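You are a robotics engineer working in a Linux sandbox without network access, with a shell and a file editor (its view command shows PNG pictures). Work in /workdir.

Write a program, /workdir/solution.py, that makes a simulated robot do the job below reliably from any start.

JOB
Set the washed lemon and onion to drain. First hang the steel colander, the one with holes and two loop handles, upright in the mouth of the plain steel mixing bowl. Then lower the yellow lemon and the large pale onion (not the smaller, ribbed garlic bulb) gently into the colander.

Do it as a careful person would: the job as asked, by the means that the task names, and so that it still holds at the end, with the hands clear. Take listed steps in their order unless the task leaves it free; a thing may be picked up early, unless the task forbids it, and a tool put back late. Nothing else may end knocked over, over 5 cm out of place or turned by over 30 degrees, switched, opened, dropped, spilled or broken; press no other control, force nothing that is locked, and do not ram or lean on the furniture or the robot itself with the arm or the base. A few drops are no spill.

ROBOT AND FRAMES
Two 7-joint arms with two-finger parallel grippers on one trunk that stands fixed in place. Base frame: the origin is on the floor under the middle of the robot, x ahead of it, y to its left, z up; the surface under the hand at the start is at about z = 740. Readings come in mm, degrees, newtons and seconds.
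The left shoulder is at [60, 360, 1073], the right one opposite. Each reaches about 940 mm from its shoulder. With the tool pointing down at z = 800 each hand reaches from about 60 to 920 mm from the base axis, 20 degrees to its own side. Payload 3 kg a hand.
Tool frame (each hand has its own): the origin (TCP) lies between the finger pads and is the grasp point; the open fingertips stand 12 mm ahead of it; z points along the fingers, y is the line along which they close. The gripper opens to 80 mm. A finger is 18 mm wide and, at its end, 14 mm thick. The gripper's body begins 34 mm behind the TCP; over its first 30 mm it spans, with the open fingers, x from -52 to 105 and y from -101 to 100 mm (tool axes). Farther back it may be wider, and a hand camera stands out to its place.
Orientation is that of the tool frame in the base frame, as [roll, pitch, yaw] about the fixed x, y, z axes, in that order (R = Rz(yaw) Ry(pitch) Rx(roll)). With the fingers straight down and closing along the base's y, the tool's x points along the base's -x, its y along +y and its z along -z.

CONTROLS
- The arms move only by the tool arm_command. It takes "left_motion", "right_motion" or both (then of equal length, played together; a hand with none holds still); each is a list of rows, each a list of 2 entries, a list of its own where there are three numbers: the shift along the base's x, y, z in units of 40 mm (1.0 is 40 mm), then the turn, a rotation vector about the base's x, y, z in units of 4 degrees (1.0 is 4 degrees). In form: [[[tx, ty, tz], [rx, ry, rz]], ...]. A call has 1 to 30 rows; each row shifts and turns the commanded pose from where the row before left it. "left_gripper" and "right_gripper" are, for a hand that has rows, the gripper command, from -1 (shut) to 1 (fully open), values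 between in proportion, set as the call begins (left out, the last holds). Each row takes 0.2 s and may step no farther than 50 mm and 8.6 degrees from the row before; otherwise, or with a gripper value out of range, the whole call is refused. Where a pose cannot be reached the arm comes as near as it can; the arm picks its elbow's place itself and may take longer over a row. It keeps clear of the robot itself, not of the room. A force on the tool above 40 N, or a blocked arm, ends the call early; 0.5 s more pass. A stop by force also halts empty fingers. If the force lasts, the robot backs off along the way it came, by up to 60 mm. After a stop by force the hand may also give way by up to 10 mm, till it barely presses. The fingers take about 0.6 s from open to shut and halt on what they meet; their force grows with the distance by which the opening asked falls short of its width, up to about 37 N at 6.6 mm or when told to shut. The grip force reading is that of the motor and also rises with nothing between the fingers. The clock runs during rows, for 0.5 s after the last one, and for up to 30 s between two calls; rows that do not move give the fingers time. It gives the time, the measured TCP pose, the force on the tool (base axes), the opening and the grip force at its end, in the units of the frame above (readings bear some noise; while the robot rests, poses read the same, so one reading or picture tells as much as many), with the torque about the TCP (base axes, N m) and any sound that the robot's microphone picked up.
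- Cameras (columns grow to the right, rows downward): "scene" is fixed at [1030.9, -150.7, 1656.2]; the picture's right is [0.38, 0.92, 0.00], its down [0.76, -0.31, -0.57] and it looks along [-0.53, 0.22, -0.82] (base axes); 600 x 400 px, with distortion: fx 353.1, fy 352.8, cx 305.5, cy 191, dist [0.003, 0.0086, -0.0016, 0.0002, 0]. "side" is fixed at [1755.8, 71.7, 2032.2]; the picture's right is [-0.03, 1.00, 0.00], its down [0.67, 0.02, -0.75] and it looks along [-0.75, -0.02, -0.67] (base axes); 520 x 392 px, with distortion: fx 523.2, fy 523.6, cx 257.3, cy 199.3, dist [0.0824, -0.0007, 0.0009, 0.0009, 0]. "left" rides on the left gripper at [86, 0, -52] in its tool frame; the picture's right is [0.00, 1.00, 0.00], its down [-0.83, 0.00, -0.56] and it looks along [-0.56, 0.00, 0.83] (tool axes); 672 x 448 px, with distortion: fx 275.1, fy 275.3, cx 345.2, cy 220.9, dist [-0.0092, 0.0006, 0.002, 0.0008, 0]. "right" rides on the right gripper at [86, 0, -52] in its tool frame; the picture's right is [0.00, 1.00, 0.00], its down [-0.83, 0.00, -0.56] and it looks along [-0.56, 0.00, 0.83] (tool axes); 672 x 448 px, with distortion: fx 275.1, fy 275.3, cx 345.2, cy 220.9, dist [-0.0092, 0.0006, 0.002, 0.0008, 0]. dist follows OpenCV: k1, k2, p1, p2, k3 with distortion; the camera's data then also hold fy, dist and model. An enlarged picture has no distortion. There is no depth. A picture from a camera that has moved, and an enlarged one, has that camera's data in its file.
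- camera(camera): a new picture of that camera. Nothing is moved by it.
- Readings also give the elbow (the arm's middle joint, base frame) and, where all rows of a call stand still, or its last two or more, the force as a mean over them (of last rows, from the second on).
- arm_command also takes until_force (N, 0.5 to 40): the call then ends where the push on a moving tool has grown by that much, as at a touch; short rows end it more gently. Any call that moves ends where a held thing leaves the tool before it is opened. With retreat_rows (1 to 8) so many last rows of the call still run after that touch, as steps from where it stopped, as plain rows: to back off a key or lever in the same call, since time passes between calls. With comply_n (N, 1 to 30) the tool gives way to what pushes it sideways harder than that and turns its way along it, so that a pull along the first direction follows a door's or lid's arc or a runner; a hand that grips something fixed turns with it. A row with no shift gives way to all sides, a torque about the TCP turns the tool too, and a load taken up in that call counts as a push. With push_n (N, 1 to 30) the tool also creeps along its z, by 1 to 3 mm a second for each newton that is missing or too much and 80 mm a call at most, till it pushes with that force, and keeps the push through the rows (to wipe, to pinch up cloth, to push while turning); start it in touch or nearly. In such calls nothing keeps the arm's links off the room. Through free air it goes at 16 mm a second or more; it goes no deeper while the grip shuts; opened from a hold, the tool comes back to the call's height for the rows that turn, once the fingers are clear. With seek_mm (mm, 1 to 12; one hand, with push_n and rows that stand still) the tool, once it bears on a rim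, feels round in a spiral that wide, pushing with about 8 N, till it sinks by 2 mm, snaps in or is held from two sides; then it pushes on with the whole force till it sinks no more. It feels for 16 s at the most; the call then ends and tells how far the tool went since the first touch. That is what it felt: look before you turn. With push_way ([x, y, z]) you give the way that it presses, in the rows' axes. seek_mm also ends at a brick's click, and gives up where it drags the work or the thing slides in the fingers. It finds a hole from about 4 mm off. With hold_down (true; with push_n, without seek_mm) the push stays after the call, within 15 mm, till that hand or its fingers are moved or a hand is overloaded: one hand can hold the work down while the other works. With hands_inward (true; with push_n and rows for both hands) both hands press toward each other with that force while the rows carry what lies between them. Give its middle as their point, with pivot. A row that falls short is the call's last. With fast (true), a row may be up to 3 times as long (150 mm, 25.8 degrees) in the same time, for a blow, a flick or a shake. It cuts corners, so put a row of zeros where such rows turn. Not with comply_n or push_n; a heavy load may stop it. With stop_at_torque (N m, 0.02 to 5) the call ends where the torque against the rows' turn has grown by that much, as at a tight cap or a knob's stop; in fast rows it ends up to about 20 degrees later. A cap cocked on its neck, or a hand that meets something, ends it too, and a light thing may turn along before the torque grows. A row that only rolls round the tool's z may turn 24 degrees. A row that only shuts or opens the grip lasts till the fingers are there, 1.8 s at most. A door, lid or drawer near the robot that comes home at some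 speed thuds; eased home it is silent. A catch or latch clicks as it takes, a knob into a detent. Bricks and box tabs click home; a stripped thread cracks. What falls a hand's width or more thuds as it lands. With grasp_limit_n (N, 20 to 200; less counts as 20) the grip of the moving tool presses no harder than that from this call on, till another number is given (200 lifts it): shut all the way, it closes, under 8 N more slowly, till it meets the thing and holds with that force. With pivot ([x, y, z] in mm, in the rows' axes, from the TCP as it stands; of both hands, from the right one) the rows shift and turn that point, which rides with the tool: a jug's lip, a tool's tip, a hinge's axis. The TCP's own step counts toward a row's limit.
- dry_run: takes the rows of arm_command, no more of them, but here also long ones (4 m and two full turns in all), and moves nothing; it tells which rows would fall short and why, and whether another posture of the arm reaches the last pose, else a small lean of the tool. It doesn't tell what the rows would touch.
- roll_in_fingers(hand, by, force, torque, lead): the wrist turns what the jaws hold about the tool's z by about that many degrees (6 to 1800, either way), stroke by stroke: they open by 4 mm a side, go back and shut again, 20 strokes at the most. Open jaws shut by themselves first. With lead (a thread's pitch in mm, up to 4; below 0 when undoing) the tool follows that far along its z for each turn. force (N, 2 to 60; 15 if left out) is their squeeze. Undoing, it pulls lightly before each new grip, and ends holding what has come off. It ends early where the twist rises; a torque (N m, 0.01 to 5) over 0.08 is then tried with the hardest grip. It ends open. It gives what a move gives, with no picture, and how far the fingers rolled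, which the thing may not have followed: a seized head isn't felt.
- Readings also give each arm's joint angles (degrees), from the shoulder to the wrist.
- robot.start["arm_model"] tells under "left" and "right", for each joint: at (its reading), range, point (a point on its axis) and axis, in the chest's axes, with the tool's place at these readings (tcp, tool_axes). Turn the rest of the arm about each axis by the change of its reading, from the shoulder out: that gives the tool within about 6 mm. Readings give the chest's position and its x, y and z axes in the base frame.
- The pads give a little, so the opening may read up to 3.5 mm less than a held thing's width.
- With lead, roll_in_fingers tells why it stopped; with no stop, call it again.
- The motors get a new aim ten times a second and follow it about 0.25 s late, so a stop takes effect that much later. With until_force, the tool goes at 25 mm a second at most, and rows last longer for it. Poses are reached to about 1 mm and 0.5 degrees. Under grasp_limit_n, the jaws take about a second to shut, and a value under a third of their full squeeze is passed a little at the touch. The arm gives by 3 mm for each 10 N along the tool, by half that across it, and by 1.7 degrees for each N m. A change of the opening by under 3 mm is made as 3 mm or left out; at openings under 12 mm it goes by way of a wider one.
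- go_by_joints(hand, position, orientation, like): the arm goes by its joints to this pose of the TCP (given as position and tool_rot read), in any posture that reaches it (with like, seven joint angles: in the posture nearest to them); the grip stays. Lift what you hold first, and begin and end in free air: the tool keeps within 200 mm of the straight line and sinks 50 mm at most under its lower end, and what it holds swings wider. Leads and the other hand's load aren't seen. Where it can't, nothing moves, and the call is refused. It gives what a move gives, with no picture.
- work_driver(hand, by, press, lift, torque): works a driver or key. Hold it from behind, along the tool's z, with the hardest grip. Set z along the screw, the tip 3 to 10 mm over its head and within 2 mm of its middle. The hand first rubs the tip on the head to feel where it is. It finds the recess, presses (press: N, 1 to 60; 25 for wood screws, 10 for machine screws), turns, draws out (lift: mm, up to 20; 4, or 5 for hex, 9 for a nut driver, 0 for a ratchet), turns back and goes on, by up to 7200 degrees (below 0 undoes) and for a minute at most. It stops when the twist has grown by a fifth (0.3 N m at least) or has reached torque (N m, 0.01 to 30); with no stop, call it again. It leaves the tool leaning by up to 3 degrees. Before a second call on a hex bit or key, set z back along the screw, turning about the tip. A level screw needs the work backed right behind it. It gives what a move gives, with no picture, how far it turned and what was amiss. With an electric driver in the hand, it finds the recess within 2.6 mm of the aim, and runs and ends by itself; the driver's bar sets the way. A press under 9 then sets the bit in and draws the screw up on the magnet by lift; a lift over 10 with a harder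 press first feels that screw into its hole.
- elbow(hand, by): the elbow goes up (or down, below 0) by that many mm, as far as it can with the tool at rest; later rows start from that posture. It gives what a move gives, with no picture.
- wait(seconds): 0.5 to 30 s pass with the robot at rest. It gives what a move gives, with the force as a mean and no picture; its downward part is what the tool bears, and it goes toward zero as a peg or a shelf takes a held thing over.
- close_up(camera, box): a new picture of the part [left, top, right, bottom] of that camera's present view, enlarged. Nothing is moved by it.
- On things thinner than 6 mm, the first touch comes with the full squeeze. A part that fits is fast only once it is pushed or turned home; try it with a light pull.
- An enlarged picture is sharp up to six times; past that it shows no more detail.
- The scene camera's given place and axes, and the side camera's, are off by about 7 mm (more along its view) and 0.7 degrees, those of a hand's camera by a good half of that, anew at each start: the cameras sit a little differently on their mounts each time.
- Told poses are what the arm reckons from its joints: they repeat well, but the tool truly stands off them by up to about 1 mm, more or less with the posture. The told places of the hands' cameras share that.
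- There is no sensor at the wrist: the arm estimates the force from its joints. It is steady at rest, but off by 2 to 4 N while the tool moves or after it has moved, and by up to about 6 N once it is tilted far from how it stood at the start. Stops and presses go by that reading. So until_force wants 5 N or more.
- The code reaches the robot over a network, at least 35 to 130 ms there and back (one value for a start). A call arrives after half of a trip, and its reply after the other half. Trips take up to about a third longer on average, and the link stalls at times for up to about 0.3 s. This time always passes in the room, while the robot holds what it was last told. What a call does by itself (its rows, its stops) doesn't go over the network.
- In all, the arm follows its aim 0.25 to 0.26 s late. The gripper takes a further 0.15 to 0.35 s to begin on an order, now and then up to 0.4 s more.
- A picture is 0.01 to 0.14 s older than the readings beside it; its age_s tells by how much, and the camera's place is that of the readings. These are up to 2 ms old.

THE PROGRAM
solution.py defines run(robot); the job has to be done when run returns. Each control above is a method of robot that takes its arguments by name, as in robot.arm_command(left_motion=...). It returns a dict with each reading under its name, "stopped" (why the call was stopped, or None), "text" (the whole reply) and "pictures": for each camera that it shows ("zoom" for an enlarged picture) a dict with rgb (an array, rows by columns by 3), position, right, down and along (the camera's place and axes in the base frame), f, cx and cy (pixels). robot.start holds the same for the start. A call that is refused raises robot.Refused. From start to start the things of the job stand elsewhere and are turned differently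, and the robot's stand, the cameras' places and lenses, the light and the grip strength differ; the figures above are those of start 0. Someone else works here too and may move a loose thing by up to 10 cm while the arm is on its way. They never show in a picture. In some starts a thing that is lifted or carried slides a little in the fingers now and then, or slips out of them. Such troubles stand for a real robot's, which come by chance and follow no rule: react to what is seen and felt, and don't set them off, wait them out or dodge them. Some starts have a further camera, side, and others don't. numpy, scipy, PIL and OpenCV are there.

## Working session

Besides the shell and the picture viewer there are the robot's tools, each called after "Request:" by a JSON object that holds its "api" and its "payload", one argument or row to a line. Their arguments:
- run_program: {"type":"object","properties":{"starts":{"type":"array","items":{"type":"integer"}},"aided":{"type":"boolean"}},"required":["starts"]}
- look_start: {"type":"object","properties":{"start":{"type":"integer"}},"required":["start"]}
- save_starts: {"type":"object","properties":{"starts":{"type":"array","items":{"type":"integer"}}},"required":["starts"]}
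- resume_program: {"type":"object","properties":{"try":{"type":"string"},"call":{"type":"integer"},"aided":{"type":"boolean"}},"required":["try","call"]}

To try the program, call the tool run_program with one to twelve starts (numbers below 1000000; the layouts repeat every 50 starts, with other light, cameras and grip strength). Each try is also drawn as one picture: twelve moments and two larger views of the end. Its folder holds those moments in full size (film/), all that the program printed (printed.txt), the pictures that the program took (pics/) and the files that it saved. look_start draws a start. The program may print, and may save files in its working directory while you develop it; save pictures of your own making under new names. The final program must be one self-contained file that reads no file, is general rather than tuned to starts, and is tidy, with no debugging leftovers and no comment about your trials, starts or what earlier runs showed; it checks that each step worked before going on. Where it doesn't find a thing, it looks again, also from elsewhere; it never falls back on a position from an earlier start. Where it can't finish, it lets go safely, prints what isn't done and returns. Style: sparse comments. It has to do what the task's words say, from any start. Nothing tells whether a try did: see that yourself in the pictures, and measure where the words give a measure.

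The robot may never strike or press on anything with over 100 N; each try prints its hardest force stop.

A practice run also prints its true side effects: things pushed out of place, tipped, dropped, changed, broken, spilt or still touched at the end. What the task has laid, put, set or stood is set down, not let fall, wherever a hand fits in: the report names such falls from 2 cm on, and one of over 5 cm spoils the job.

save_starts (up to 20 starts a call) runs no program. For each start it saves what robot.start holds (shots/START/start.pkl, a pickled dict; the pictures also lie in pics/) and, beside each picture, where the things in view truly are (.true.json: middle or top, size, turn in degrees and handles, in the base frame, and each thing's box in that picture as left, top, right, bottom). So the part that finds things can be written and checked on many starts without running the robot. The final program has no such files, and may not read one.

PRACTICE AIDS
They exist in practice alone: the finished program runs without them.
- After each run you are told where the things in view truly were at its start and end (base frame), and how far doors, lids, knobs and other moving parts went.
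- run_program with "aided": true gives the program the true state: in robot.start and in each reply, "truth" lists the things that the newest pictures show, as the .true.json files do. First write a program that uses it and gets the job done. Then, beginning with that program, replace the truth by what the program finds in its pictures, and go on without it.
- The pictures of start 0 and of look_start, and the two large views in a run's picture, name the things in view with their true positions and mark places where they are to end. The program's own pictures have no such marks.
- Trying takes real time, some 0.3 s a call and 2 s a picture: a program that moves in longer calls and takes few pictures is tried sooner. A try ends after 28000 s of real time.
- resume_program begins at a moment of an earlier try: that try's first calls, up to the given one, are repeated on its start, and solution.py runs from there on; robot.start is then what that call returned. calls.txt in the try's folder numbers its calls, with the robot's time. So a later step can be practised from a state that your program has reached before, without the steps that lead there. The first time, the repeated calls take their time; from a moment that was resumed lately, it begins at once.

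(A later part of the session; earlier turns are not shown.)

```bash
cd /workdir && cat src/5_job.py
```

```text
def reachable(hand, plans, way_in):
    """The first of the best few plans whose pose the hand can reach along way_in(pose), or None."""
    return next((plan for plan in plans[:25] if hand.reaches(*way_in(plan.pose))), None)


class Job:
    """The two hands and what they know.

    seen holds each thing as it was last seen, inside the fruit in the colander, and failed the grips not to try again.
    bowl_place is where the bowl stood before a falling colander could knock it.
    """

    def __init__(self, robot):
        self.hands = Hand(robot, "left"), Hand(robot, "right")
        self.seen, self.inside, self.failed = {}, [], []
        self.todo = ["colander", *FRUITS]
        self.bowl_place = None

    def other(self, hand):
        return self.hands[hand is self.hands[0]]

    def in_bowl(self, thing):
        return thing.kind == "colander" and flat(thing.centre - self.seen["bowl"].centre) < 130

    def look_from(self, hand, poses):
        self.other(hand).park()
        pose = next((pose for pose in poses if hand.reaches(pose)), None)
        return hand.look() if pose and hand.travel(pose, opening=80) else None

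    def look_down(self, hand, centre, back, yaw):
        """A view from over centre and at least back nearer to the shoulder, with the wrist turned inward by yaw."""
        outward = bearing(centre - hand.shoulder)
        eyes = [centre + 330 * UP - distance * heading(outward) for distance in range(back, back + 300, 50)]
        return self.look_from(hand, [camera_pose(eye, centre, outward - yaw * hand.side) for eye in eyes])

    def search(self):
        """Views of the table from one lookout after another, each with the place it looks at."""
        for (eye, target), hand in product(LOOKOUTS, self.hands):
            eye, target = np.array([eye, target]) * [1, hand.side, 1] + TABLE * UP
            view = self.look_from(hand, [camera_pose(eye, target, 0)])
            if view:
                yield view, target

    def survey(self):
        things = [thing for view, target in islice(self.search(), 2) for kind in HEIGHTS
                  for thing in sightings(view, standing(kind, target), 400)]
        self.seen = {thing.kind: thing for thing in sorted(things, key=lambda thing: thing.score)}

    def leads(self, kind):
        if kind in self.seen:
            yield from [self.seen[kind]] * 2
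        for view, target in self.search():
            yield from sightings(view, standing(kind, target), 400)

    def examine(self, lead):
        """Note the thing near the lead as views from above show it. Gives those views, or None if it isn't there."""
        hand = min(self.hands, key=lambda hand: flat(hand.shoulder - lead.centre))
        above = self.look_down(hand, lead.centre, 0, 15)
        guess = above and likeliest(above, lead, 130)
        aslant = guess and self.look_down(hand, guess.centre, 130, -45)
        if not aslant:
            return None
        views = [above, aslant]
        in_bowl = self.in_bowl(guess)
        if not hand.camera.calibrated and not in_bowl and guess.kind in LIPS and is_steel(above, guess):
            views += filter(None, [self.look_down(hand, guess.centre, 0, 85)])
            calibrate(views, guess)
        thing = recognise(views, guess, in_bowl)
        if thing:
            self.seen[thing.kind] = thing
        return thing and views

    def locate(self, kind):
        """Find a thing and look at it closely. Gives the views."""
        for lead in self.leads(kind):
            views = self.examine(lead)
            if views:
                return views
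        raise Unfinished(f"the {kind} is nowhere to be seen")

    def check(self):
        """Look at the colander and note what is still to do."""
        views = self.locate("colander")
        colander, bowl = self.seen["colander"], self.seen["bowl"]
        in_bowl = self.in_bowl(colander)
        hangs = in_bowl and abs(colander.centre[2] - bowl.centre[2] - NESTED_RISE) < 6 and colander.tilt < MOST_TILT
        if hangs:
            self.seen["bowl"] = standing("bowl", colander.centre)
        self.inside = fruit_in(views, colander) if in_bowl else []
        self.todo = ["colander"] * (not hangs) + [kind for kind in FRUITS if kind not in {f.kind for f in self.inside}]
        return views

    def plan_grips(self, thing, views):
        """For each hand, its safe grips on the thing, the best first. Those like one that failed come last."""
        if thing.kind == "colander":
            plans = {hand: plan_pinches(hand, thing, self.seen["bowl"]) for hand in self.hands}
        else:
            neighbours = [fruit for kind in self.todo if kind != thing.kind
                          for fruit in sightings(views[0], standing(kind, thing.centre), 220)]
            solid = np.vstack([each.surface() for each in [self.seen["bowl"], self.seen["colander"], *neighbours]])
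            solid = np.vstack([solid[flat(solid - thing.centre) < 420][::2], solid[:1]])
            clutter = find_clutter(views, thing)
            plans = {hand: plan_grasps(hand, thing, solid, clutter) + plan_tugs(hand, thing, solid, clutter)
                     for hand in self.hands}
        for plan in chain(*plans.values()):
            plan.cost += 100 * sum(alike(plan.pose, pose, 25, 20) for pose in self.failed)
        return {hand: sorted(plan for plan in own if plan.cost < np.inf) for hand, own in plans.items()}

    def approach(self, hand, thing, pose, opening):
        """Close in on a grip, with a look at each stage. Gives the thing in the tool frame, or None if it has moved."""
        planned, stages = thing, STAGES[thing.kind]
        freedom = LYING if thing.kind in FRUITS else STANDING
        if not hand.travel(backed(pose, stages[0]), opening=opening):
            return None
        for distance, nearer in zip(stages, stages[1:]):
            found = fit([hand.look()], thing, freedom)
            if found.score < 0.5 or found.distance(planned) > 9:
                return None
            pose = hand.within_reach(shifted(pose, found.centre - thing.centre))
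            thing = replace(thing, centre=found.centre)
            if not hand.move(backed(pose, distance), backed(pose, nearer), step=5, until_force=7):
                return None
        found = fit([hand.look()], thing, freedom)
        return thing.carried(pose, ORIGIN) if found.score > 0.25 and found.distance(thing) < 9 else None

    def pick_up(self, thing, views):
        """Take a thing that the views have just shown. Gives the hand that holds it, or None."""
        plans, back = self.plan_grips(thing, views), STAGES[thing.kind][0]
        for hand in sorted(filter(plans.get, plans), key=lambda hand: (not hand.camera.calibrated, plans[hand][0])):
            self.other(hand).park()
            plan = reachable(hand, plans[hand], lambda pose: (hand.aloft(backed(pose, back)), backed(pose, back), pose))
            if plan:
                break
        else:
            print(f"There is no safe grip on the {thing.kind} as things lie.")
            # The other fruit may be in the way.
            if thing.kind in FRUITS:
                self.todo.reverse()
            return None
        held = self.approach(hand, thing, plan.pose, plan.opening)
        if not (held and hand.take(held)):
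            self.failed.append(plan.pose)
            hand.move(backed(plan.pose, back), step=15)
            return None
        if plan.tug:
            hand.move(tugged(hand, hand.aim, hand.load().centre), step=5)
            self.seen[thing.kind] = standing(thing.kind, hand.load().centre)
            hand.release()
            return None
        away = (thing.centre - self.seen["bowl"].centre) * [1, 1, 0]
        away = unit(away) * max(0.0, 185 - flat(away)) if thing.kind in FRUITS else 0
        hand.move(shifted(hand.aim, 12 * UP), shifted(hand.aim, 60 * UP + away), step=8)
        return hand

    def watch(self, hand, vessel):
        """A view of the vessel from the hand that doesn't carry, with the carrying one masked out."""
        watcher, target = self.other(hand), vessel.centre + 25 * UP
        poses = [camera_pose(target + 335 * UP - distance * heading(-yaw * watcher.side), target, -yaw * watcher.side)
                 for distance, yaw in product((420, 350), (100, 80, 60))]
        if not watcher.is_at(poses[0]):
            pose = next((pose for pose in poses if watcher.reaches(pose)), watcher.aim)
            watcher.travel(pose)
        view = watcher.look()
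        for box in np.vstack([hand_boxes(hand.opening), [WRIST_BOX]]):
            view.hide(corners(box, hand.pose))
        return view

    def unchanged(self, hand, kind, high):
        """Whether the load and the vessel of that kind are seen where they were taken to be. Notes any change."""
        steady = abs(hand.opening - hand.taken_width) < 0.7
        if high and steady and in_place(hand.look().hide(hand.load().surface()), self.seen[kind]):
            return True
        side, own = self.watch(hand, self.seen[kind]), hand.look()
        load = slid(own if hand.held.kind in FRUITS else side, hand.load(), hand.pose)
        if load:
            hand.held = load.carried(hand.pose, ORIGIN)
        shift = drift(own.hide(hand.load().surface()), side.hide(hand.load().surface()), self.seen[kind], high)
        if shift is None:
            return False
        for thing in (self.seen[kind], *self.inside):
            thing.centre = thing.centre + shift
        return not load and not shift.any()

    def draw_bowl_back(self, hand):
        """Slide a knocked bowl back by the colander that the hand holds in it. Tells whether there was need."""
        bowl, place, begin = self.seen["bowl"], self.bowl_place, hand.pose[0]
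        self.bowl_place = None
        if place is None or flat(place - bowl.centre) < 35:
            return False
        way = (place - bowl.centre) * [1, 1, 0]
        lag = 30 * unit(way)
        hand.move(shifted(hand.aim, way + lag), step=4, until_force=15)
        self.seen["bowl"] = standing("bowl", bowl.centre + hand.pose[0] - begin - lag)
        hand.move(shifted(hand.pose, 40 * UP - lag), step=5)
        return True

    def lower(self, hand, kind, plan, slack):
        """Bring the load down into the vessel of that kind. Tells whether it ends within slack of the plan's height."""
        pose = plan.pose
        if not (hand.travel(hand.aloft(pose)) and self.unchanged(hand, kind, high=True)):
            return False
        if not (hand.move(shifted(pose, 30 * UP), step=5, until_force=8) and self.unchanged(hand, kind, high=False)):
            return False
        hand.move(shifted(pose, -plan.depth * UP), step=2, until_force=5)
        return hand.holds() and hand.pose[0][2] - pose[0][2] < slack

    def deliver(self, hand):
        """Lower the load into its vessel and let go; if that fails, put it back."""
        kind = "bowl" if hand.held.kind == "colander" else "colander"
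        for attempt in range(TRIES):
            if not hand.holds():
                break
            plans = (plan_hangs(hand, hand.held, hand.aim, self.seen[kind]) if kind == "bowl"
                     else plan_releases(hand, self.seen[kind], self.inside))
            plan = reachable(hand, plans, lambda pose: (hand.aloft(pose), pose))
            if not plan:
                break
            if self.lower(hand, kind, plan, 8 + 3 * attempt) and not (kind == "bowl" and self.draw_bowl_back(hand)):
                self.seen[hand.held.kind] = hand.load()
                hand.release()
                return
            hand.grip(0)
        dropped = not hand.holds()
        if dropped:
            print(f"The {hand.held.kind} slipped out of the fingers.")
        load = hand.load() if dropped else hand.load(hand.taken_at)
        self.seen[load.kind] = standing(load.kind, load.centre)
        hand.put_back()
        if kind == "bowl":
            if dropped and self.bowl_place is None:
                self.bowl_place = self.seen["bowl"].centre
            self.examine(self.seen["bowl"])

    def work(self):
        self.survey()
        self.locate("bowl")
        tries = dict.fromkeys(self.todo, 0)
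        views = self.check()
        while self.todo:
            kind = self.todo[0]
            tries[kind] += 1
            if tries[kind] > TRIES:
                raise Unfinished(f"{TRIES} tries at the {kind} failed")
            if kind in FRUITS:
                views = self.locate(kind)
            carrier = self.pick_up(self.seen[kind], views)
            if carrier:
                self.deliver(carrier)
            if carrier or kind == "colander":
                views = self.check()

    def clear_hands(self):
        for hand in sorted(self.hands, key=lambda hand: hand.held is None):
            if hand.held:
                hand.put_back()
            hand.park()


def run(robot):
    job = Job(robot)
    try:
        job.work()
        print("The colander hangs in the bowl, with the lemon and the onion in it.")
    except (Unfinished, robot.Refused) as trouble:
        print(f"Not done: placing the {', the '.join(job.todo)}, because {trouble}.")
    finally:
        job.clear_hands()
```

```bash
cd /workdir && cat src/3_hand.py && cat dev/exp_tug.py && cat dev/t_far2.py
```

```text
def backed(pose, distance):
    return pose[0] - distance * pose[1][:, 2], pose[1]


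def shifted(pose, shift):
    return pose[0] + shift, pose[1]


def camera_pose(eye, target, yaw):
    """The pose whose camera stands at eye and sees target clear of the fingers."""
    rotation = spin(swing(unit(eye - target))) @ turn("z", yaw) @ turn("y", 26) @ DOWN
    return eye - rotation @ CAMERA_MOUNT, rotation


class Hand:
    """One arm with its gripper and camera. pose is where the TCP is, aim where it was told to be."""

    def __init__(self, robot, name):
        self.robot, self.name, self.camera = robot, name, Camera()
        self.side = 1 if name == "left" else -1
        start = robot.start
        joint = np.array(start["arm_model"][name]["point"][1])
        self.shoulder = np.array(start["chest position"]) + joint @ np.array(start["chest axes"])
        self.read(start)
        self.aim = self.pose
        self.held = self.taken_at = self.taken_width = None

    def read(self, reply):
        self.pose = np.array(reply[f"{self.name}_position"], float), turn("xyz", reply[f"{self.name}_tool_rot"])
        self.opening = reply[f"{self.name}_opening"]

    def look(self):
        return View(self.robot.camera(camera=self.name)["pictures"][self.name], self.camera, self.pose, self.opening)

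    def mid_yaw(self, position):
        return bearing(position - self.shoulder) - 45 * self.side

    def split(self, pose):
        """A pose's yaw, within the wrist's range, its lean, and how far the yaw is off mid-range."""
        lean = swing(-pose[1][:, 2])
        off = wrap(bearing(spin(-lean) @ -pose[1][:, 0]) - self.mid_yaw(pose[0]))
        return self.mid_yaw(pose[0]) + off, lean, abs(off)

    def wrist(self, pose):
        along = pose[1][..., 2]
        flange = pose[0] - 207 * along
        back = self.shoulder - flange
        return flange + 88 * unit(back - (back * along).sum(-1, keepdims=True) * along)

    def overreach(self, pose):
        """By how much the wrist would be too near to the shoulder or too far from it."""
        distance = np.linalg.norm(self.wrist(pose) - self.shoulder, axis=-1)
        return np.maximum(WRIST_RANGE[0] - distance, distance - WRIST_RANGE[1])

    def within_reach(self, pose):
        """The pose, drawn back along the tool if the arm is too short for it."""
        arm = self.wrist(pose) - self.shoulder
        return backed(pose, max(0.0, np.linalg.norm(arm) + 0.5 - WRIST_RANGE[1]) / max(unit(arm) @ pose[1][:, 2], 0.5))

    def may_reach(self, pose):
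        return self.overreach(pose) < 0 and self.split(pose)[2] < WRIST_TURN

    def rows(self, poses, step, step_angle, ease):
        rows, last = [], self.aim
        for goal in poses:
            begin = last
            (yaw0, lean0, _), (yaw1, lean1, _) = self.split(begin), self.split(goal)
            size = max(np.linalg.norm(goal[0] - begin[0]) / step,
                       (abs(yaw1 - yaw0) + np.linalg.norm(lean1 - lean0)) / step_angle)
            paces = np.ones(max(1, int(np.ceil(size))))
            if ease and size > 1:
                paces = np.r_[0.4, paces, 0.4]
            for s in np.cumsum(paces) / paces.sum():
                pose = (begin[0] + s * (goal[0] - begin[0]),
                        spin(lean0 + s * (lean1 - lean0)) @ turn("z", yaw0 + s * (yaw1 - yaw0)) @ DOWN)
                rows.append([((pose[0] - last[0]) / 40).tolist(), (spin_of(pose[1] @ last[1].T) / 4).tolist()])
                last = pose
        return rows

    def reaches(self, *poses):
        if not all(self.may_reach(pose) for pose in poses):
            return False
        try:
            reply = self.robot.dry_run(**{f"{self.name}_motion": self.rows(poses, 400, 45, False)})
        except self.robot.Refused:
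            return False
        return "fall short" not in reply["text"]

    def is_at(self, pose):
        return alike(self.pose, pose, 3, 2.5)

    def command(self, rows, opening=None, **options):
        if opening is not None:
            options[f"{self.name}_gripper"] = min(opening, 80) / 40 - 1
        reply = self.robot.arm_command(**{f"{self.name}_motion": rows}, **options)
        self.read(reply)
        if reply["stopped"]:
            self.aim = self.pose
        return not reply["stopped"]

    def move(self, *poses, step=35.0, **options):
        """Go through the poses; tells whether the last was reached without a stop."""
        for _ in range(2):
            rows = self.rows(poses, step, 7.5, "until_force" not in options)
            if not all(self.command(rows[first:first + 30], **options) for first in range(0, len(rows), 30)):
                return False
            if self.is_at(poses[-1]):
                self.aim = poses[-1]
                return True
            self.aim, poses = self.pose, poses[-1:]
        return False

    def aloft(self, pose):
        """The pose raised into the free air over the things on the table."""
        height = TABLE + (255 if self.held and self.held.kind == "colander" else 200)
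        return shifted(pose, max(0.0, height - pose[0][2]) * UP)

    def travel(self, pose, **options):
        way = [self.aloft(end) for end in (self.aim, pose) if self.aloft(end)[0][2] > end[0][2] + 5]
        return self.move(*way, pose, step=25 if self.held else 38, **options)

    def park(self):
        rest = self.shoulder + [320, 70 * self.side, 50], DOWN
        if not self.is_at(rest):
            self.travel(rest)

    def grip(self, opening, **options):
        self.command([[[0, 0, 0], [0, 0, 0]]] * 5, opening, **options)

    def take(self, thing):
        """Shut on a thing, given in the tool frame; open again if the opening shows that it isn't held."""
        opening = self.opening
        self.held, self.taken_at = thing, self.aim
        self.grip(0, grasp_limit_n=GRIPS[thing.kind][2])
        self.taken_width = self.opening
        if not self.holds():
            self.held = None
            self.grip(opening)
        return self.holds()

    def holds(self):
        return self.held is not None and GRIPS[self.held.kind][0] < self.opening < GRIPS[self.held.kind][1]

    def load(self, pose=None):
        return self.held.carried(ORIGIN, pose or self.pose)

    def release_opening(self):
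        return 26 if self.held.kind == "colander" else min(80, self.opening + 10)

    def release(self):
        self.grip(self.release_opening() if self.holds() else 40)
        self.held = None
        self.move(backed(self.aim, 30), step=8)

    def put_back(self):
        if self.holds():
            self.travel(shifted(self.taken_at, 60 * UP))
            self.move(shifted(self.aim, (self.taken_at[0][2] - self.aim[0][2]) * UP), step=3, until_force=5)
        self.release()


np.set_printoptions(precision=1,suppress=True,linewidth=200)
def run(robot):
    global WRIST_RANGE
    h=Hand(robot,'right'); Hand(robot,'left').park()
    def tr(k):
        r=robot.camera(camera='right'); t=[t for t in r['truth'] if t['name']==k]
        return t and Thing(k,np.array(t[0]['centre'])-[0,0,10*(k=='onion')],turn('z',t[0]['yaw']))
    WRIST_RANGE=(235,730)
    rot=spin(33*heading(25-90))@turn('z',70)@DOWN
    base=(np.array([925.,-200,830]),rot)
    h.travel(backed(base,100),opening=80)
    for lim in(714,716,717.5,718.5,719.2,720):
        WRIST_RANGE=(235,lim+0.5); p=h.within_reach(backed(base,-30)); p=h.within_reach(p); WRIST_RANGE=(235,730)
        d=robot.dry_run(right_motion=h.rows([p],400,45,False))['text']
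        ok=h.move(backed(p,55),p,step=5,until_force=7); r=robot.wait(seconds=0.5)
        print(lim,'dry' if 'fall short' in d else 'ok',ok,h.pose[0]-p[0],round(angle_between(h.pose[1],p[1]),1),round(h.overreach(h.pose)+730,1),r['right_joint angles'],r['right_force'],r['clock'])
        h.move(backed(p,60))
    WRIST_RANGE=(235,716)
import sys; sys.path.insert(0,'dev')
from t_far import *
def plan(kind,p,yawf,b,cy,other):
    f=m.standing(kind,p); f.frame=m.turn('z',yawf)
    S=nest(b,cy)-[0,0,2]
    if other: S=np.vstack([S,m.standing(*other).surface()])
    S=np.vstack([S[m.flat(S-f.centre)<420][::2],S[:1]]); t=time.time()
    P=sorted(p for p in m.plan_grasps(h,f,S,np.zeros((0,3)))+m.plan_tugs(h,f,S,np.zeros((0,3))) if p.cost<np.inf)
    return f,S,P,time.time()-t
def desc(f,S,p):
    y,l,o=h.split(p.pose); R_=p.pose[1]; mid=(f.centre-p.pose[0])@R_; w=abs(m.unit(R_[:,1]@f.shape)@f.shape@R_)
    miss=np.linalg.norm(np.maximum((abs(mid-[0,0,3])+w-8)[::2],0))
    return f"c{p.cost:.0f} {'TUG' if p.tug else 'std'} yaw{y:.0f} off{o:.0f} lean{np.linalg.norm(l):.0f} mid{mid} w{w} miss{miss:.1f} over{h.overreach(p.pose):.1f} arm{arm_gap(p.pose,S)} head{m.lowest(p.pose,80)-740:.0f}"
if __name__=='__main__':
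  for a in(('lemon',(929,-151),-106,(590,-170),-100,('onion',(770,-254))),('lemon',(929,-151),-106,(590,-170),-100,None),('lemon',(880,-163),-106,(590,-170),-100,('onion',(770,-254))),('onion',(927,-154),0,(539,-259),71,None),('onion',(878,-166),0,(539,-259),71,None),('lemon',(930,-224),0,(528,-342),30,('onion',(759,-289))),('onion',(881,-68),0,(467,-165),90,None)):
    f,S,P,t=plan(*a); print(a,len(P),f'{t:.1f}s')
    for p in P[:3]: print('   ',desc(f,S,p))
```

```bash
cd /workdir && cat src/2_vision.py
```

```text
def sample(image, pixels):
    rows = pixels.reshape(-1, pixels.shape[-2], 2).astype(np.float32)
    values = cv2.remap(image, rows[..., 0], rows[..., 1], cv2.INTER_LINEAR, borderMode=cv2.BORDER_REPLICATE)
    return values.reshape(pixels.shape[:-1] + image.shape[2:])


def blur(image, sigma):
    return cv2.GaussianBlur(image, (0, 0), sigma)


def soften(misses, scale):
    """Residuals under which a least-squares fit pays little heed to outliers."""
    return scale * np.sign(misses) * np.sqrt(np.log1p((misses / scale) ** 2))


def peaks(scores, count, spacing):
    """(row, column) of the highest local maxima."""
    tops = np.argwhere((scores > 0) & (scores == cv2.dilate(scores, np.ones((spacing, spacing), np.uint8))))
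    return tops[np.argsort(-scores[tuple(tops.T)])[:count]]


def plane_grid(centre, frame, reach, pitch):
    ticks = np.arange(-reach, reach + pitch / 2, pitch)
    return centre + np.stack(np.meshgrid(ticks, ticks), -1) @ frame[:, :2].T


@dataclass
class Camera:
    """What is learnt about a hand's camera.

    That is its place in the tool frame, its turn on the mount, the hues in which it sees the table top,
    and the brightest that each pixel has been while the fingers were open.
    """
    mount: np.ndarray = field(default_factory=CAMERA_MOUNT.copy)
    twist: np.ndarray = field(default_factory=lambda: np.eye(3))
    white: np.ndarray | None = None
    brightest: np.ndarray | float = 0.0
    calibrated: bool = False


class View:
    """A picture from a hand's camera, with the fingers masked out."""

    def __init__(self, picture, camera, pose, opening):
        self.camera, self.pose = camera, pose
        self.rgb = np.asarray(picture["rgb"], np.float32)
        self.told_axes = np.array([picture["right"], picture["down"], picture["along"]], float)
        self.focal, self.middle = picture["f"], np.array([picture["cx"], picture["cy"]])
        self.dist = np.array(picture.get("dist", [0.0] * 4)[:4])
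        self.grey = blur(self.rgb.mean(2), 0.6) + 25
        self.mask = np.zeros(self.grey.shape, np.float32)
        self.mask[2:-2, 2:-2] = 1
        if opening > 79:
            camera.brightest = np.maximum(camera.brightest, self.rgb.max(2))
        for box in finger_boxes(opening):
            self.hide(corners(box + [-2, 2], pose))

    @property
    def position(self):
        return self.pose[0] + self.pose[1] @ self.camera.mount

    @property
    def axes(self):
        return self.camera.twist @ self.told_axes

    def project(self, points):
        local = (points - self.position) @ self.axes.T
        plane = np.clip(local[..., :2] / np.maximum(local[..., 2:], 1e-3), -3, 3)
        k1, k2, p1, p2 = self.dist
        square = (plane ** 2).sum(-1, keepdims=True)
        plane = plane * (1 + k1 * square + k2 * square ** 2 + 2 * plane @ [[p2], [p1]]) + square * [p2, p1]
        return self.middle + self.focal * plane

    def hide(self, points):
        cv2.fillConvexPoly(self.mask, cv2.convexHull(self.project(points).astype(np.int32)), 0)
        return self

    def shows(self, pixels):
        return sample(self.mask, pixels) > 0.99

    @cached_property
    def hues(self):
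        """Yellowness, redness and brightness as logarithms, against the bare table top."""
        red, green, blue = cv2.split(np.log(blur(self.rgb, 0.8) + 10))
        hues = np.dstack([(red + green) / 2 - blue, red - green, green])
        if self.camera.white is None:
            pixels = self.project(plane_grid(np.array([660, self.position[1], TABLE]), np.eye(3), 240, 8))
            table = sample(hues, pixels)[self.shows(pixels)]
            self.camera.white = np.median(table[table[:, 0] <= np.percentile(table[:, 0], 35)], 0)
        return hues - self.camera.white


def find_pads(view):
    """The pixels of the two open finger pads, which alone stay dark in all views, or None."""
    brightest = blur(view.camera.brightest, 0.7)
    found = []
    for left, top in view.project(view.pose[0] + OPEN_PADS @ view.pose[1].T).astype(int) - 80:
        patch = brightest[top:top + 160, left:left + 160]
        dark = (patch < 1.65 * cv2.boxFilter(patch, -1, (25, 41)).min()).astype(np.uint8)
        _, _, stats, middles = cv2.connectedComponentsWithStats(cv2.morphologyEx(dark, cv2.MORPH_OPEN, np.ones((7, 7))))
        found += [middle + (left, top) for (_, _, width, height, area), middle in zip(stats[1:], middles[1:])
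                  if 58 < height < 92 and 0.62 < width / height < 0.95 and 0.44 < area / height ** 2 < 0.66][:1]
    return np.array(found) if len(found) == 2 else None


def find_edges(view, thing, reach):
    """Edges within reach of the thing's expected outline.

    Gives their angles round the outline, their pixels and normals, and the share of the outline in view.
    Offsets along the normals count in pixels, or in mm where those are the larger.
    """
    angles = np.arange(0, 360, 3.0)
    before, pixels, after = (view.project(thing.outline(view.position, angles + step)) for step in (-1, 0, 1))
    along = unit(after - before + 1e-9)
    normals = along[:, ::-1] * [-1, 1]
    sizes = np.clip(view.focal / ((thing.outline(view.position, angles) - view.position) @ view.axes[2]), 1, 4)[:, None]
    offsets = np.arange(-reach - 1, reach + 1.1, 0.5)
    lines = pixels[:, None] + offsets[:, None] * (normals * sizes)[:, None]
    if thing.kind in LIPS:
        grey = np.median([sample(view.grey, lines + step * along[:, None]) for step in (-4, -2, 0, 2, 4)], 0)
        contrast = np.maximum(grey[:, 4:] - grey[:, :-4], 0) / grey.mean(1, keepdims=True)
    else:
        hues = np.mean([sample(view.hues, lines + step * (along * sizes)[:, None]) for step in (-1.5, 0, 1.5)], 0)
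        hues = np.minimum(hues, 0.6) * [2, 2, 0.7]
        contrast = np.linalg.norm(hues[:, 4:] - hues[:, :-4], axis=-1)
    offsets = offsets[2:-2]
    best = (np.sqrt(contrast) * np.exp(-(offsets / reach) ** 2 / 2)).argmax(1)
    shown = view.shows(lines).all(1)
    found = shown & (contrast[np.arange(len(best)), best] > 0.1)
    pixels = pixels + offsets[best, None] * normals * sizes
    return angles[found], pixels[found], (normals / sizes)[found], shown.mean()


def fruit_coloured(view, fruit, pixels):
    hues, (least, most) = sample(view.hues, pixels), HUES[fruit.kind]
    hand_shadow = 0.7 * (np.linalg.norm(view.position - fruit.centre) < 180)
    return ((hues + [0, 0, hand_shadow] > least) & (hues < most)).all(-1)


def edge_misses(views, edges, thing):
    return np.concatenate([((view.project(thing.outline(view.position, angles)) - pixels) * normals).sum(1)
                           for view, (angles, pixels, normals, _) in zip(views, edges)])


def fit(views, guess, freedom, pivot=None, change=(0, 0, 0, 0, 0, 0)):
    """Fit a thing's outline to the views, setting out from the guess as nudged by change."""
    def misses(change):
        return np.r_[soften(edge_misses(views, edges, guess.nudged(change, pivot)), reach / 4) / 3, change / freedom]

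    change = np.array(change, float)
    for reach in (12, 8, 5, 4) if guess.kind in LIPS else (8, 6, 4, 4):
        edges = [find_edges(view, guess.nudged(change, pivot), reach) for view in views]
        change = least_squares(misses, change, max_nfev=6).x
    thing = guess.nudged(change, pivot)
    edges = [find_edges(view, thing, 5) for view in views]
    matched = abs(edge_misses(views, edges, thing)) < (1.4 if thing.kind in LIPS else 2.0)
    thing.score = matched.sum() / 120 / max(sum(edge[3] for edge in edges), 0.2)
    if thing.kind in FRUITS:
        pixels = views[0].project(thing.place(plane_grid(*ORIGIN, 0.5, 0.1) * FRUITS[thing.kind]))
        shown = views[0].shows(pixels)
        coloured = fruit_coloured(views[0], thing, pixels) & shown
        thing.score *= min(1.0, coloured.sum() / max(0.8 * shown.sum(), 20))
    return thing


def best_of(things):
    return max(things, key=lambda thing: thing.score)


def rim_places(view, guess, reach):
    """The likeliest places for a rim like the guess, in its plane and within reach of it."""
    radius = LIPS[guess.kind][0]
    grid = plane_grid(guess.centre, guess.frame, reach + 120, 2.0)
    spokes = plane_grid(*ORIGIN, 120, 2.0) / radius
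    ring = np.exp(-((flat(spokes) - 1) / 0.025) ** 2)
    ring /= ring.sum()
    pixels = view.project(grid)
    slopes, mask = np.gradient(blur(np.log(sample(view.grey, pixels)), 0.8))[::-1], view.shows(pixels) * 1.0
    weight = mask / (np.hypot(*slopes) + 0.05)
    votes = sum(cv2.filter2D(slopes[i] * weight, -1, ring * spokes[..., i]) for i in (0, 1))
    scores = (votes / (cv2.filter2D(mask, -1, ring) + 0.25))[60:-60, 60:-60]
    return [replace(guess, centre=grid[row + 60, column + 60]) for row, column in peaks(scores, 4, 15)]


def is_steel(view, vessel):
    pixels = view.project(np.vstack([vessel.ring(radius, 0, np.arange(0, 360, 6.0)) for radius in (70, 80, 90)]))
    inside = sample(view.hues, pixels)[view.shows(pixels)]
    return len(inside) > 0 and np.median(abs(inside[:, :2]).sum(1)) < 0.28


def has_holes(view, vessel):
    floor = plane_grid(vessel.place(-92 * UP), vessel.frame, 20, 1.0)
    shade = np.log(sample(view.grey, view.project(floor)))
    return np.std(shade - blur(shade, 3)) > 0.012


def with_handles(views, colander):
    """The colander, turned about its axis to where the wire handles are seen."""
    steps = np.linspace(0.7, len(HANDLE) - 1.7, 30)
    wire = np.stack([np.interp(steps, range(len(HANDLE)), column) for column in HANDLE.T], -1)
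    normals = unit(np.gradient(wire, axis=0))[:, ::-1] * [-1, 1]
    strips = np.dstack([wire[:, None] + np.arange(-4, 5)[:, None] * normals[:, None], np.full((30, 9), -2.0)])
    points = colander.place(np.array([strips @ turn("z", angle).T for angle in range(0, 360, 2)]))
    scores = 0
    for view in views:
        pixels = view.project(points)
        colours = np.log(sample(view.rgb, pixels) + 25)
        bends = 2 * colours[:, :, 2:-2] - colours[:, :, :-4] - colours[:, :, 4:]
        ridges = np.log(np.linalg.norm(bends, axis=-1).max(2) + 0.02)
        scores = scores + (np.minimum(ridges - np.median(ridges), 1.5) * view.shows(pixels).all(2)).sum(1)
    return replace(colander, frame=colander.frame @ turn("z", 2 * (scores[:90] + scores[90:]).argmax()))


def spot_fruit(view, guess, reach, freedom):
    """The fruit of the guess's kind that best fits the view, about level with the guess and within reach of it."""
    grid = plane_grid(guess.centre, np.eye(3), reach + 60, 2.0)
    pixels = view.project(grid)
    coloured = (fruit_coloured(view, guess, pixels) & view.shows(pixels)) * 1.0
    radius = FRUITS[guess.kind].mean() / 2
    scores = (blur(coloured, 0.6 * radius) - blur(coloured, radius) - 0.08)[30:-30, 30:-30]
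    fits = [fit([view], Thing(guess.kind, grid[row + 30, column + 30], turn("z", angle)), freedom)
            for row, column in peaks(scores, 5, 15) for angle in ((0, 60, 120) if guess.kind == "lemon" else (0,))]
    return best_of(fits + [replace(guess, score=0.0)])


def sightings(view, guess, reach):
    """What looks like the guess and stands on the table within reach of it, the likeliest first."""
    if guess.kind in FRUITS:
        things = [spot_fruit(view, guess, reach, LYING)]
    else:
        things = [fit([view], place, ROUGH) for place in rim_places(view, guess, reach)]
        things = [replace(thing, score=thing.score * is_steel(view, thing) * (1 - abs(thing.rise) / 100)
                          * (1 if has_holes(view, thing) == (guess.kind == "colander") else 0.75)) for thing in things]
    return sorted((thing for thing in things if thing.score > 0.5), key=lambda thing: -thing.score)


def likeliest(view, lead, reach):
    """What comes nearest to the lead's look within reach of it, or None."""
    if lead.kind in FRUITS:
        things = sightings(view, standing(lead.kind, lead.centre), reach)
    else:
        things = [fit([view], place, ROUGH) for place in rim_places(view, replace(lead, frame=np.eye(3)), reach)]
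    return best_of(things) if things else None


def calibrate(views, guess):
    """Fit the camera's mount to its open pads and to a standing vessel as seen in differently turned views."""
    view, camera = views[0], views[0].camera
    rims = [best_of(fit([each], place, ROUGH) for place in [guess, *rim_places(each, guess, 30)]) for each in views]
    edges = [find_edges(each, rim, 4) for each, rim in zip(views, rims)]
    pads = find_pads(view)

    def misses(values):
        camera.twist, camera.mount = spin(values[:3]), CAMERA_MOUNT + values[3:6]
        rim_misses = edge_misses(views, edges, standing(guess.kind, guess.centre[:2] + values[6:]))
        pad_misses = [] if pads is None else view.project(view.pose[0] + OPEN_PADS @ view.pose[1].T) - pads
        return np.r_[soften(rim_misses, 2) / 4, 2 * np.ravel(pad_misses), values[:3] / 0.5, values[3:6] / 4]

    if min(rim.score for rim in rims) > 0.8:
        camera.calibrated = (misses(least_squares(misses, np.zeros(8)).x) ** 2).sum() < 100
        if not camera.calibrated:
            misses(np.zeros(8))


def recognise(views, guess, in_bowl):
    """The thing as fitted to several views, or None if they don't bear the guess out."""
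    if guess.kind in FRUITS:
        fruit = fit(views, guess, CRADLED)
        if abs(fruit.rise) < 8:
            fruit = fit(views, guess, LYING)
        return fruit if fruit.score > 0.65 and -8 < fruit.rise < 30 else None
    colander = guess.kind == "colander"
    vessel = fit(views, standing(guess.kind, guess.centre), STANDING)
    if colander and vessel.score < 0.85:
        vessel = best_of([vessel] + [fit(views, guess, LOOSE, change=np.r_[0, 0, 0, tilt * heading(angle)])
                                     for tilt, angle in product((4, 12, 24), range(0, 360, 60))])
    # Fruit in the colander tints its steel.
    steel = in_bowl or is_steel(views[0], vessel)
    if vessel.score < 0.7 or vessel.rise < -6 or not steel or has_holes(views[0], vessel) != colander:
        return None
    return with_handles(views, vessel) if colander else vessel


def fruit_in(views, colander):
    found = []
    for kind in FRUITS:
        guesses = [spot_fruit(view, Thing(kind, colander.centre - 60 * UP), 70, CRADLED) for view in views[:2]]
        fruit = best_of(guesses)
        if fruit.score > 0.45 and flat(fruit.centre - colander.centre) < 75:
            found.append(fruit)
    return found


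def slid(view, load, pose):
    """The load anew if it is seen to have slid in the fingers, or None."""
    if load.kind in FRUITS:
        found = fit([view], load, GRIPPED, pose)
        return found if found.score > 0.6 and found.distance(load) > 8 else None
    found = fit([view], load, PINCHED, pose)
    if found.score < 0.85:
        found = best_of([found] + [fit([view], load, PINCHED, pose, (0, 0, 0, sag, roll, 0))
                                   for sag, roll in product(range(-27, 28, 9), (-12, 0, 12))])
    return found if found.score > 0.7 and 5 < angle_between(found.frame, load.frame) < 40 else None


def refits(view, vessel):
    return [fit([view], vessel, STANDING, change=np.r_[8 * heading(angle), 0, 0, 0]) for angle in range(0, 360, 60)]


def in_place(view, vessel):
    found = best_of(refits(view, vessel))
    return found.score > 0.6 and found.distance(vessel) < (8 if vessel.kind == "bowl" else 4)


def drift(own, side, vessel, high):
    """How far the vessel has moved over the table, or None if it isn't seen.

    The view from the side finds it anywhere, but roughly. The carrying hand's own is exact while it is high up.
    """
    fits = refits(side, vessel) + [fit([side], place, STANDING) for place in rim_places(side, vessel, 130)]
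    # The bowl's lip shows under the colander's, so a fit elsewhere has to be clearly the better one.
    rough = max(fits, key=lambda found: found.score - 0.15 * (found.distance(vessel) > 12))
    exact = best_of(refits(own, rough if rough.score > 0.65 else vessel))
    if exact.score > 0.85 and (high or rough.score <= 0.65):
        found, tolerance = exact, 4 if high else 12
    elif rough.score > 0.65:
        found, tolerance = rough, 12
    else:
        return None
    return (found.centre - vessel.centre) * [1, 1, 0] * (found.distance(vessel) > tolerance)


def find_clutter(views, fruit):
    """The tops of the columns round the fruit through which no view sees the bare table top."""
    feet = plane_grid(np.r_[fruit.centre[:2], TABLE], np.eye(3), 150, 10).reshape(-1, 3)
    feet = feet[flat(feet - fruit.centre) > 55]
    points = feet + np.arange(5, 130, 10)[:, None, None] * UP
    filled = np.ones(points.shape[:2], bool)
    for view in views:
        pixels = view.project(points)
        yellow, red, bright = np.moveaxis(sample(view.hues, pixels), -1, 0)
        filled &= ~(view.shows(pixels) & (abs(yellow) + abs(red) < 0.07) & (bright > -0.6))
    heights = 10 * filled.cumprod(0).sum(0)
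    return (feet + heights[:, None] * UP)[heights > 0]
```

```bash
cd /workdir && cat dev/t_far.py && cat dev/sub.py && cat dev/ev.sh && cat dev/spy.py && python3 dev/t_far2.py 2>&1 | tail -40
```

```text
import sys; sys.path.insert(0,'dev')
from data import *
m=lib()
class R: start=pickle.load(open('shots/0/start.pkl','rb'))
h=m.Hand(R,'right')
def nest(b,yaw,col=True):
    bowl=m.standing('bowl',b); c=m.Thing('colander',bowl.centre+13.5*m.UP,m.turn('z',yaw))
    return np.vstack([bowl.surface()]+([c.surface()+[0,0,5]] if col else []))
def arm_gap(pose,pts):
    wrist=h.wrist(pose); forearm=m.unit(h.shoulder+150*m.UP-wrist); motor=wrist+80*h.side*m.unit(np.cross(forearm,pose[1][:,2])); g=[]
    for end,length in((wrist,300),(motor,120)):
        nearest=end+np.clip((pts-end)@forearm,0,length)[:,None]*forearm
        g.append(np.linalg.norm(pts-nearest,axis=1).min())
    return np.array(g)
if __name__=='__main__':
  for kind,p,yawf,b,cy,other in(('lemon',(929,-151),-106,(590,-170),-100,('onion',(770,-254))),('onion',(927,-154),0,(539,-259),71,None)):
    f=m.standing(kind,p); f.frame=m.turn('z',yawf); out=m.bearing(f.centre-h.shoulder)
    N=nest(b,cy); B=nest(b,cy,False); print(kind)
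    for lean in(25,30,35,40,45):
        for side in(-20,-10,0,10,20,30):
            R_=m.spin(m.swing(np.cos(np.radians(lean))*m.UP-np.sin(np.radians(lean))*m.heading(out+side)))@m.DOWN
            for d in range(0,40):
                pose=(f.centre-d*R_[:,2],R_)
                if h.overreach(pose)<1: break
            print(lean,side,'depth',d,'wrist',h.wrist(pose),'nest',arm_gap(pose,N),'bowl',arm_gap(pose,B),other and arm_gap(pose,m.standing(*other).surface()))
def sub(f,a,b):
    s=open(f).read(); assert s.count(a)==1,(f,a,s.count(a)); open(f,'w').write(s.replace(a,b))
H='src/1_head.py';V='src/2_vision.py';D='src/3_hand.py';P='src/4_plan.py';J='src/5_job.py'
#!/bin/bash
for d in runs/$1_*; do echo "== $d $(grep -E ' END ' $d/dev.txt | cut -c1-175)"; grep -E "DRY|SLID|DRIFT|PUT BACK|SOUND|-> None|-> False|take False|left the tool|calib False|Error|DRAWN|in_place False" $d/dev.txt | cut -c1-${2:-140} | head -${3:-10}; done


# ---------------- development only ----------------
import pickle, time, traceback
np.set_printoptions(precision=1,suppress=True,linewidth=200)
_F=open('dev.txt','w'); _S=None
def log(*a): print(f"{_S.last.get('clock',0):6.1f}",*a,file=_F,flush=True)
NAMES=dict(colander='colander',bowl='steel mixing bowl',lemon='lemon',onion='onion')
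EMU={}
ONLY_HANG=False
class Spy:
    slip=None
    def __init__(s,robot):
        s.r=robot; s.start=robot.start; s.Refused=robot.Refused; s.T={}; s.log=[]; s.tag='start'; s.last={}; s.take(robot.start); s.n=0
    def take(s,o):
        s.last.update({k:v for k,v in o.items() if k not in('pictures','truth','text')})
        for t in o.get('truth',[]): s.T[t['name']]=t
        for c,p in o.get('pictures',{}).items():
            if c in('left','right'): s.log.append(dict(tag=s.tag,cam=c,pic=p,read=dict(s.last),truth=o.get('truth')))
    def __getattr__(s,n):
        def f(**k):
            if n=='arm_command' and s.slip and s.slip[0].held:
                h,when=s.slip; key=h.name+'_motion'; rows=k.get(key); left=(when-s.last['clock'])/0.2
                if left<len(rows or k.get('left_motion') or k.get('right_motion'))+2:
                    s.slip=None; still=[[[0,0,0],[0,0,0]]]; i=int(np.clip(left,0,len(rows or [0])))
                    if rows and i: s.r.arm_command(**{**k,key:rows[:i]})
                    wide=14 if h.held.kind=='colander' else min(80,h.opening+7)
                    o=s.r.arm_command(**{key:((rows or [])[i:i+4]+still*6)[:6],h.name+'_gripper':wide/40-1})
                    o=s.r.arm_command(**{key:still*5,h.name+'_gripper':-1}); s.take(o); s.n+=3
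                    log('  EMULATED SLIP',h.held.kind,o[h.name+'_position'],o[h.name+'_opening'])
                    if rows: o['stopped']='emulated'; return o
            o=getattr(s.r,n)(**k); s.take(o); s.n+=1
            if n=='arm_command':
                h='left' if 'left_motion' in k else 'right'
                if o['stopped']: log('  STOP',s.n,h,o[h+'_position'],o[h+'_opening'],o['stopped'][:110])
                extra={a:b for a,b in o.items() if 'sound' in a or 'heard' in a or 'micro' in a}
                if extra: log('  SOUND',extra)
            if n=='dry_run' and 'fall short' in o['text']: log('  DRY',o['text'][:160].replace('\n',' '))
            return o
        return f
def show(t):
    if t is None: return 'None'
    s=f"{t.kind} {t.centre} s{t.score:.2f} tilt{t.tilt:.1f} yaw{bearing(t.frame[:,0]):.0f}"
    T=_S.T.get(NAMES[t.kind])
    if T: s+=f" | err {t.centre-np.array(T['centre'])-[0,0,dict(colander=55.3,bowl=54.5,onion=-10,lemon=0)[t.kind]]} yaw{wrap(bearing(t.frame[:,0])-T['yaw'],180):.0f} T{T.get('tilt')}"
    return s
def hook(owner,name,before=None,after=None):
    g=globals(); f=g[name] if owner is None else getattr(owner,name)
    def w(*a,**k):
        if before: before(*a,**k)
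        t=time.process_time(); r=f(*a,**k)
        if after: after(r,time.process_time()-t,*a,**k)
        return r
    if owner is None: g[name]=w
    else: setattr(owner,name,w)
def sp(h,p): y,l,o=h.split(p); return f'yaw{y:.0f} lean{l[:2]}'
def tag(t): _S.tag=t
def truth(): return ' '.join(f"{k[:3]}{_S.T[n]['centre']}t{_S.T[n].get('tilt')}" for k,n in NAMES.items() if n in _S.T)
hook(Job,'survey',lambda j:tag('survey'),lambda r,t,j:[log('survey',show(x)) for x in j.seen.values()])
hook(Job,'examine',lambda j,l:(tag('ex_'+l.kind),log('examine',l.kind,l.centre,'pic',len(_S.log))),lambda r,t,j,l:log('  ->',show(r and j.seen[l.kind]),f'{t:.1f}s'))
hook(None,'in_place',None,lambda r,t,v,x:log('in_place',r,f'{t:.1f}s'))
hook(Job,'draw_bowl_back',None,lambda r,t,j,h:r and log('DRAWN',j.seen['bowl'].centre,h.pose[0]))
hook(None,'calibrate',None,lambda r,t,v,g:log('  calib',v[0].camera.calibrated,spin_of(v[0].camera.twist),v[0].camera.mount-CAMERA_MOUNT))
hook(None,'has_holes',None,lambda r,t,view,vessel:_S.tag.startswith('ex') and log('  holes',r,round(float((lambda s:np.std(s-blur(s,3)))(np.log(sample(view.grey,view.project(plane_grid(vessel.place(-92*UP),vessel.frame,20,1.0)))))),4)))
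def _ck(r,t,j):
    log('check',j.todo,truth()); [log('  inside',show(f)) for f in j.inside]
    if ONLY_HANG and 'colander' not in j.todo: j.todo=[]
hook(Job,'check',None,_ck)
def _ap(j,h,t,p,o):
    tag('app_'+t.kind); log('approach',h.name,t.kind,p[0],sp(h,p),'pic',len(_S.log)); _S.verbose=True
def _ap2(r,t,*a): _S.verbose=False; log('  ->',r and r.centre)
hook(Job,'approach',_ap,_ap2)
Spy.verbose=False
hook(None,'fit',None,lambda r,t,*a,**k:_S.verbose and log('    fit',show(r)))
def _tk(r,t,h,th):
    log('take',r,h.opening,'call',_S.n,'force',_S.last[h.name+'_finger_force'],_S.last[h.name+'_force'],_S.last[h.name+'_joint angles']); tag('carry_'+th.kind)
    if r and th.kind in EMU: _S.slip=(h,_S.last['clock']+np.random.default_rng().uniform(*EMU.pop(th.kind)))
hook(Hand,'take',None,_tk)
def _un(j,h,k,high): tag('rev_'+h.held.kind); log('review',h.name,h.pose[0],h.opening,'pic',len(_S.log),'load',show(h.load()))
def _un2(r,t,*a,**k): _S.verbose=False; log('  ->',r)
hook(Job,'unchanged',_un,_un2)
hook(None,'slid',None,lambda r,t,*a:r and log('  SLID',show(r)))
hook(None,'drift',None,lambda r,t,o,s,v,c:(r is None or r.any()) and log('  DRIFT',r,'was',show(v)))
def _pl(r,t,h,*a): log('plans',len(r),f'{t:.1f}s',r and f'{h.name} c{r[0].cost:.0f} {r[0].pose[0]} {sp(h,r[0].pose)}')
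hook(None,'plan_releases',None,_pl)
hook(Job,'plan_grips',None,lambda r,t,*a:[(_pl(p,t,h),p[0].tug and log('  TUG plan')) for h,p in r.items() if p])
def _tg(h):
    if h.held and _S.T and h.held.kind in FRUITS and h.pose[0][2]<795: log('  TUGGED',h.opening,_S.last[h.name+'_force'],_S.last[h.name+'_joint angles'])
hook(Hand,'release',_tg)
def _rel(h):
    log('release',h.name,h.pose[0],h.opening,h.held and h.load().centre,'call',_S.n)
    if _S.T: tag('release'); h.look(); log('  truth',truth())
hook(Hand,'release',_rel)
hook(Hand,'put_back',lambda h:log('PUT BACK',h.holds()))
hook(Hand,'move',None,lambda r,t,h,*p,**k:r or log('  move failed',h.name,h.pose[0],'goal',p[-1][0],np.linalg.norm(spin_of(h.pose[1]@p[-1][1].T)).round(1)))
_run=run
def run(robot):
    global _S
    _S=Spy(robot)
    try: _run(_S)
    except BaseException: log(traceback.format_exc()); raise
    finally:
        log('END',_S.n,'calls',len(_S.log),'pics',truth()); pickle.dump(_S.log,open('log.pkl','wb'))
('lemon', (929, -151), -106, (590, -170), -100, ('onion', (770, -254))) 42 0.9s
    c117 TUG yaw70 off12 lean33 mid[ 0.  0. 21.] w[ 3.9 29.   0.3] miss10.3 over-0.5 arm[64.3 71.1] head11
    c120 TUG yaw70 off12 lean33 mid[-6.  -0.  23.9] w[ 3.8 29.1  0.8] miss13.7 over-0.4 arm[72.7 89. ] head14
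    c120 TUG yaw70 off12 lean33 mid[-12.   -0.   21.3] w[ 3.8 29.1  0.8] miss13.5 over-0.5 arm[69.6 85.3] head9
('lemon', (929, -151), -106, (590, -170), -100, None) 44 0.9s
    c117 TUG yaw70 off12 lean33 mid[ 0.  0. 21.] w[ 3.9 29.   0.3] miss10.3 over-0.5 arm[64.3 71.1] head11
    c120 TUG yaw70 off12 lean33 mid[-6.  -0.  23.9] w[ 3.8 29.1  0.8] miss13.7 over-0.4 arm[72.7 89. ] head14
    c120 TUG yaw70 off12 lean33 mid[-12.   -0.   21.3] w[ 3.8 29.1  0.8] miss13.5 over-0.5 arm[69.6 85.3] head9
('lemon', (880, -163), -106, (590, -170), -100, ('onion', (770, -254))) 90 1.8s
    c20 std yaw78 off20 lean21 mid[0.  0.  2.4] w[ 0.7 28.9  0.9] miss0.0 over-12.1 arm[81.9 88.1] head3
    c22 std yaw78 off19 lean31 mid[0.  0.  3.1] w[ 0.6 29.   0.8] miss0.0 over-5.8 arm[ 90.5 117.1] head10
    c24 std yaw68 off9 lean31 mid[0.  0.  3.1] w[ 3.3 29.2  1.4] miss0.0 over-16.5 arm[ 76.3 101. ] head10
('onion', (927, -154), 0, (539, -259), 71, None) 999 2.8s
    c54 TUG yaw30 off28 lean36 mid[-6.  0. 11.] w[ 0.2 36.8  0.3] miss0.3 over-0.5 arm[ 70.3 109.6] head9
    c55 TUG yaw10 off48 lean33 mid[-6.  0. 11.] w[ 0.2 36.8  0.2] miss0.2 over-1.3 arm[72.8 81.3] head15
    c56 TUG yaw20 off38 lean33 mid[-6. -0. 11.] w[ 0.3 36.8  0.5] miss0.5 over-1.3 arm[72.8 81.6] head15
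('onion', (878, -166), 0, (539, -259), 71, None) 1729 6.1s
    c23 std yaw60 off2 lean36 mid[-0.   0.   5.2] w[ 0.  36.8  0. ] miss0.0 over-19.8 arm[ 83.7 133.1] head8
    c29 std yaw53 off6 lean37 mid[0.  0.  5.2] w[ 0.6 36.7  0.8] miss0.0 over-16.1 arm[ 87.  137.2] head6
    c32 std yaw70 off12 lean36 mid[-0.  -0.   5.2] w[ 0.  36.8  0. ] miss0.0 over-6.0 arm[ 97.4 146.5] head8
('lemon', (930, -224), 0, (528, -342), 30, ('onion', (759, -289))) 1336 3.3s
    c55 TUG yaw0 off54 lean30 mid[ 0.  0. 11.] w[ 0.1 29.   0. ] miss0.0 over-1.4 arm[ 89.6 108.5] head22
    c55 TUG yaw0 off54 lean30 mid[-6.  0. 11.] w[ 0.1 29.   0. ] miss0.0 over-5.7 arm[ 85.4 105.7] head19
    c55 TUG yaw0 off54 lean27 mid[-6. -0. 11.] w[ 0.5 29.   0. ] miss0.0 over-1.5 arm[ 93.8 118.1] head17
('onion', (881, -68), 0, (467, -165), 90, None) 2604 4.6s
    c27 std yaw30 off35 lean36 mid[-0.  -0.   5.2] w[ 0.  36.8  0. ] miss0.0 over-14.8 arm[81.2 96.3] head8
    c28 std yaw40 off25 lean36 mid[-0.  -0.   5.2] w[ 0.  36.8  0. ] miss0.0 over-11.6 arm[ 89.2 116.1] head8
    c30 std yaw47 off17 lean37 mid[-0.  -0.   5.2] w[ 0.6 36.7  0.8] miss0.0 over-13.9 arm[ 83.8 108.4] head6
```

```bash
cd /workdir && ls runs | tail -20 && ls runs/034* && for d in runs/034*; do echo $d; cat $d/printed.txt | head -20; done
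```

```text
027_start110
028_start108
029_start108
030_start108
031_start108
032_start108
033_start30
033_start31
033_start32
033_start33
033_start34
033_start35
033_start36
033_start37
033_start38
033_start39
034_start32
034_start39
034_start8
035_start6
runs/034_start32:
calls.txt
dev.txt
film
film.png
log.pkl
pics
printed.txt
solution.py

runs/034_start39:
calls.txt
dev.txt
film
film.png
log.pkl
pics
printed.txt
solution.py

runs/034_start8:
calls.txt
dev.txt
film
film.png
log.pkl
pics
printed.txt
solution.py
runs/034_start32
The colander hangs in the bowl, with the lemon and the onion in it.
runs/034_start39
The colander hangs in the bowl, with the lemon and the onion in it.
runs/034_start8
The colander hangs in the bowl, with the lemon and the onion in it.
```

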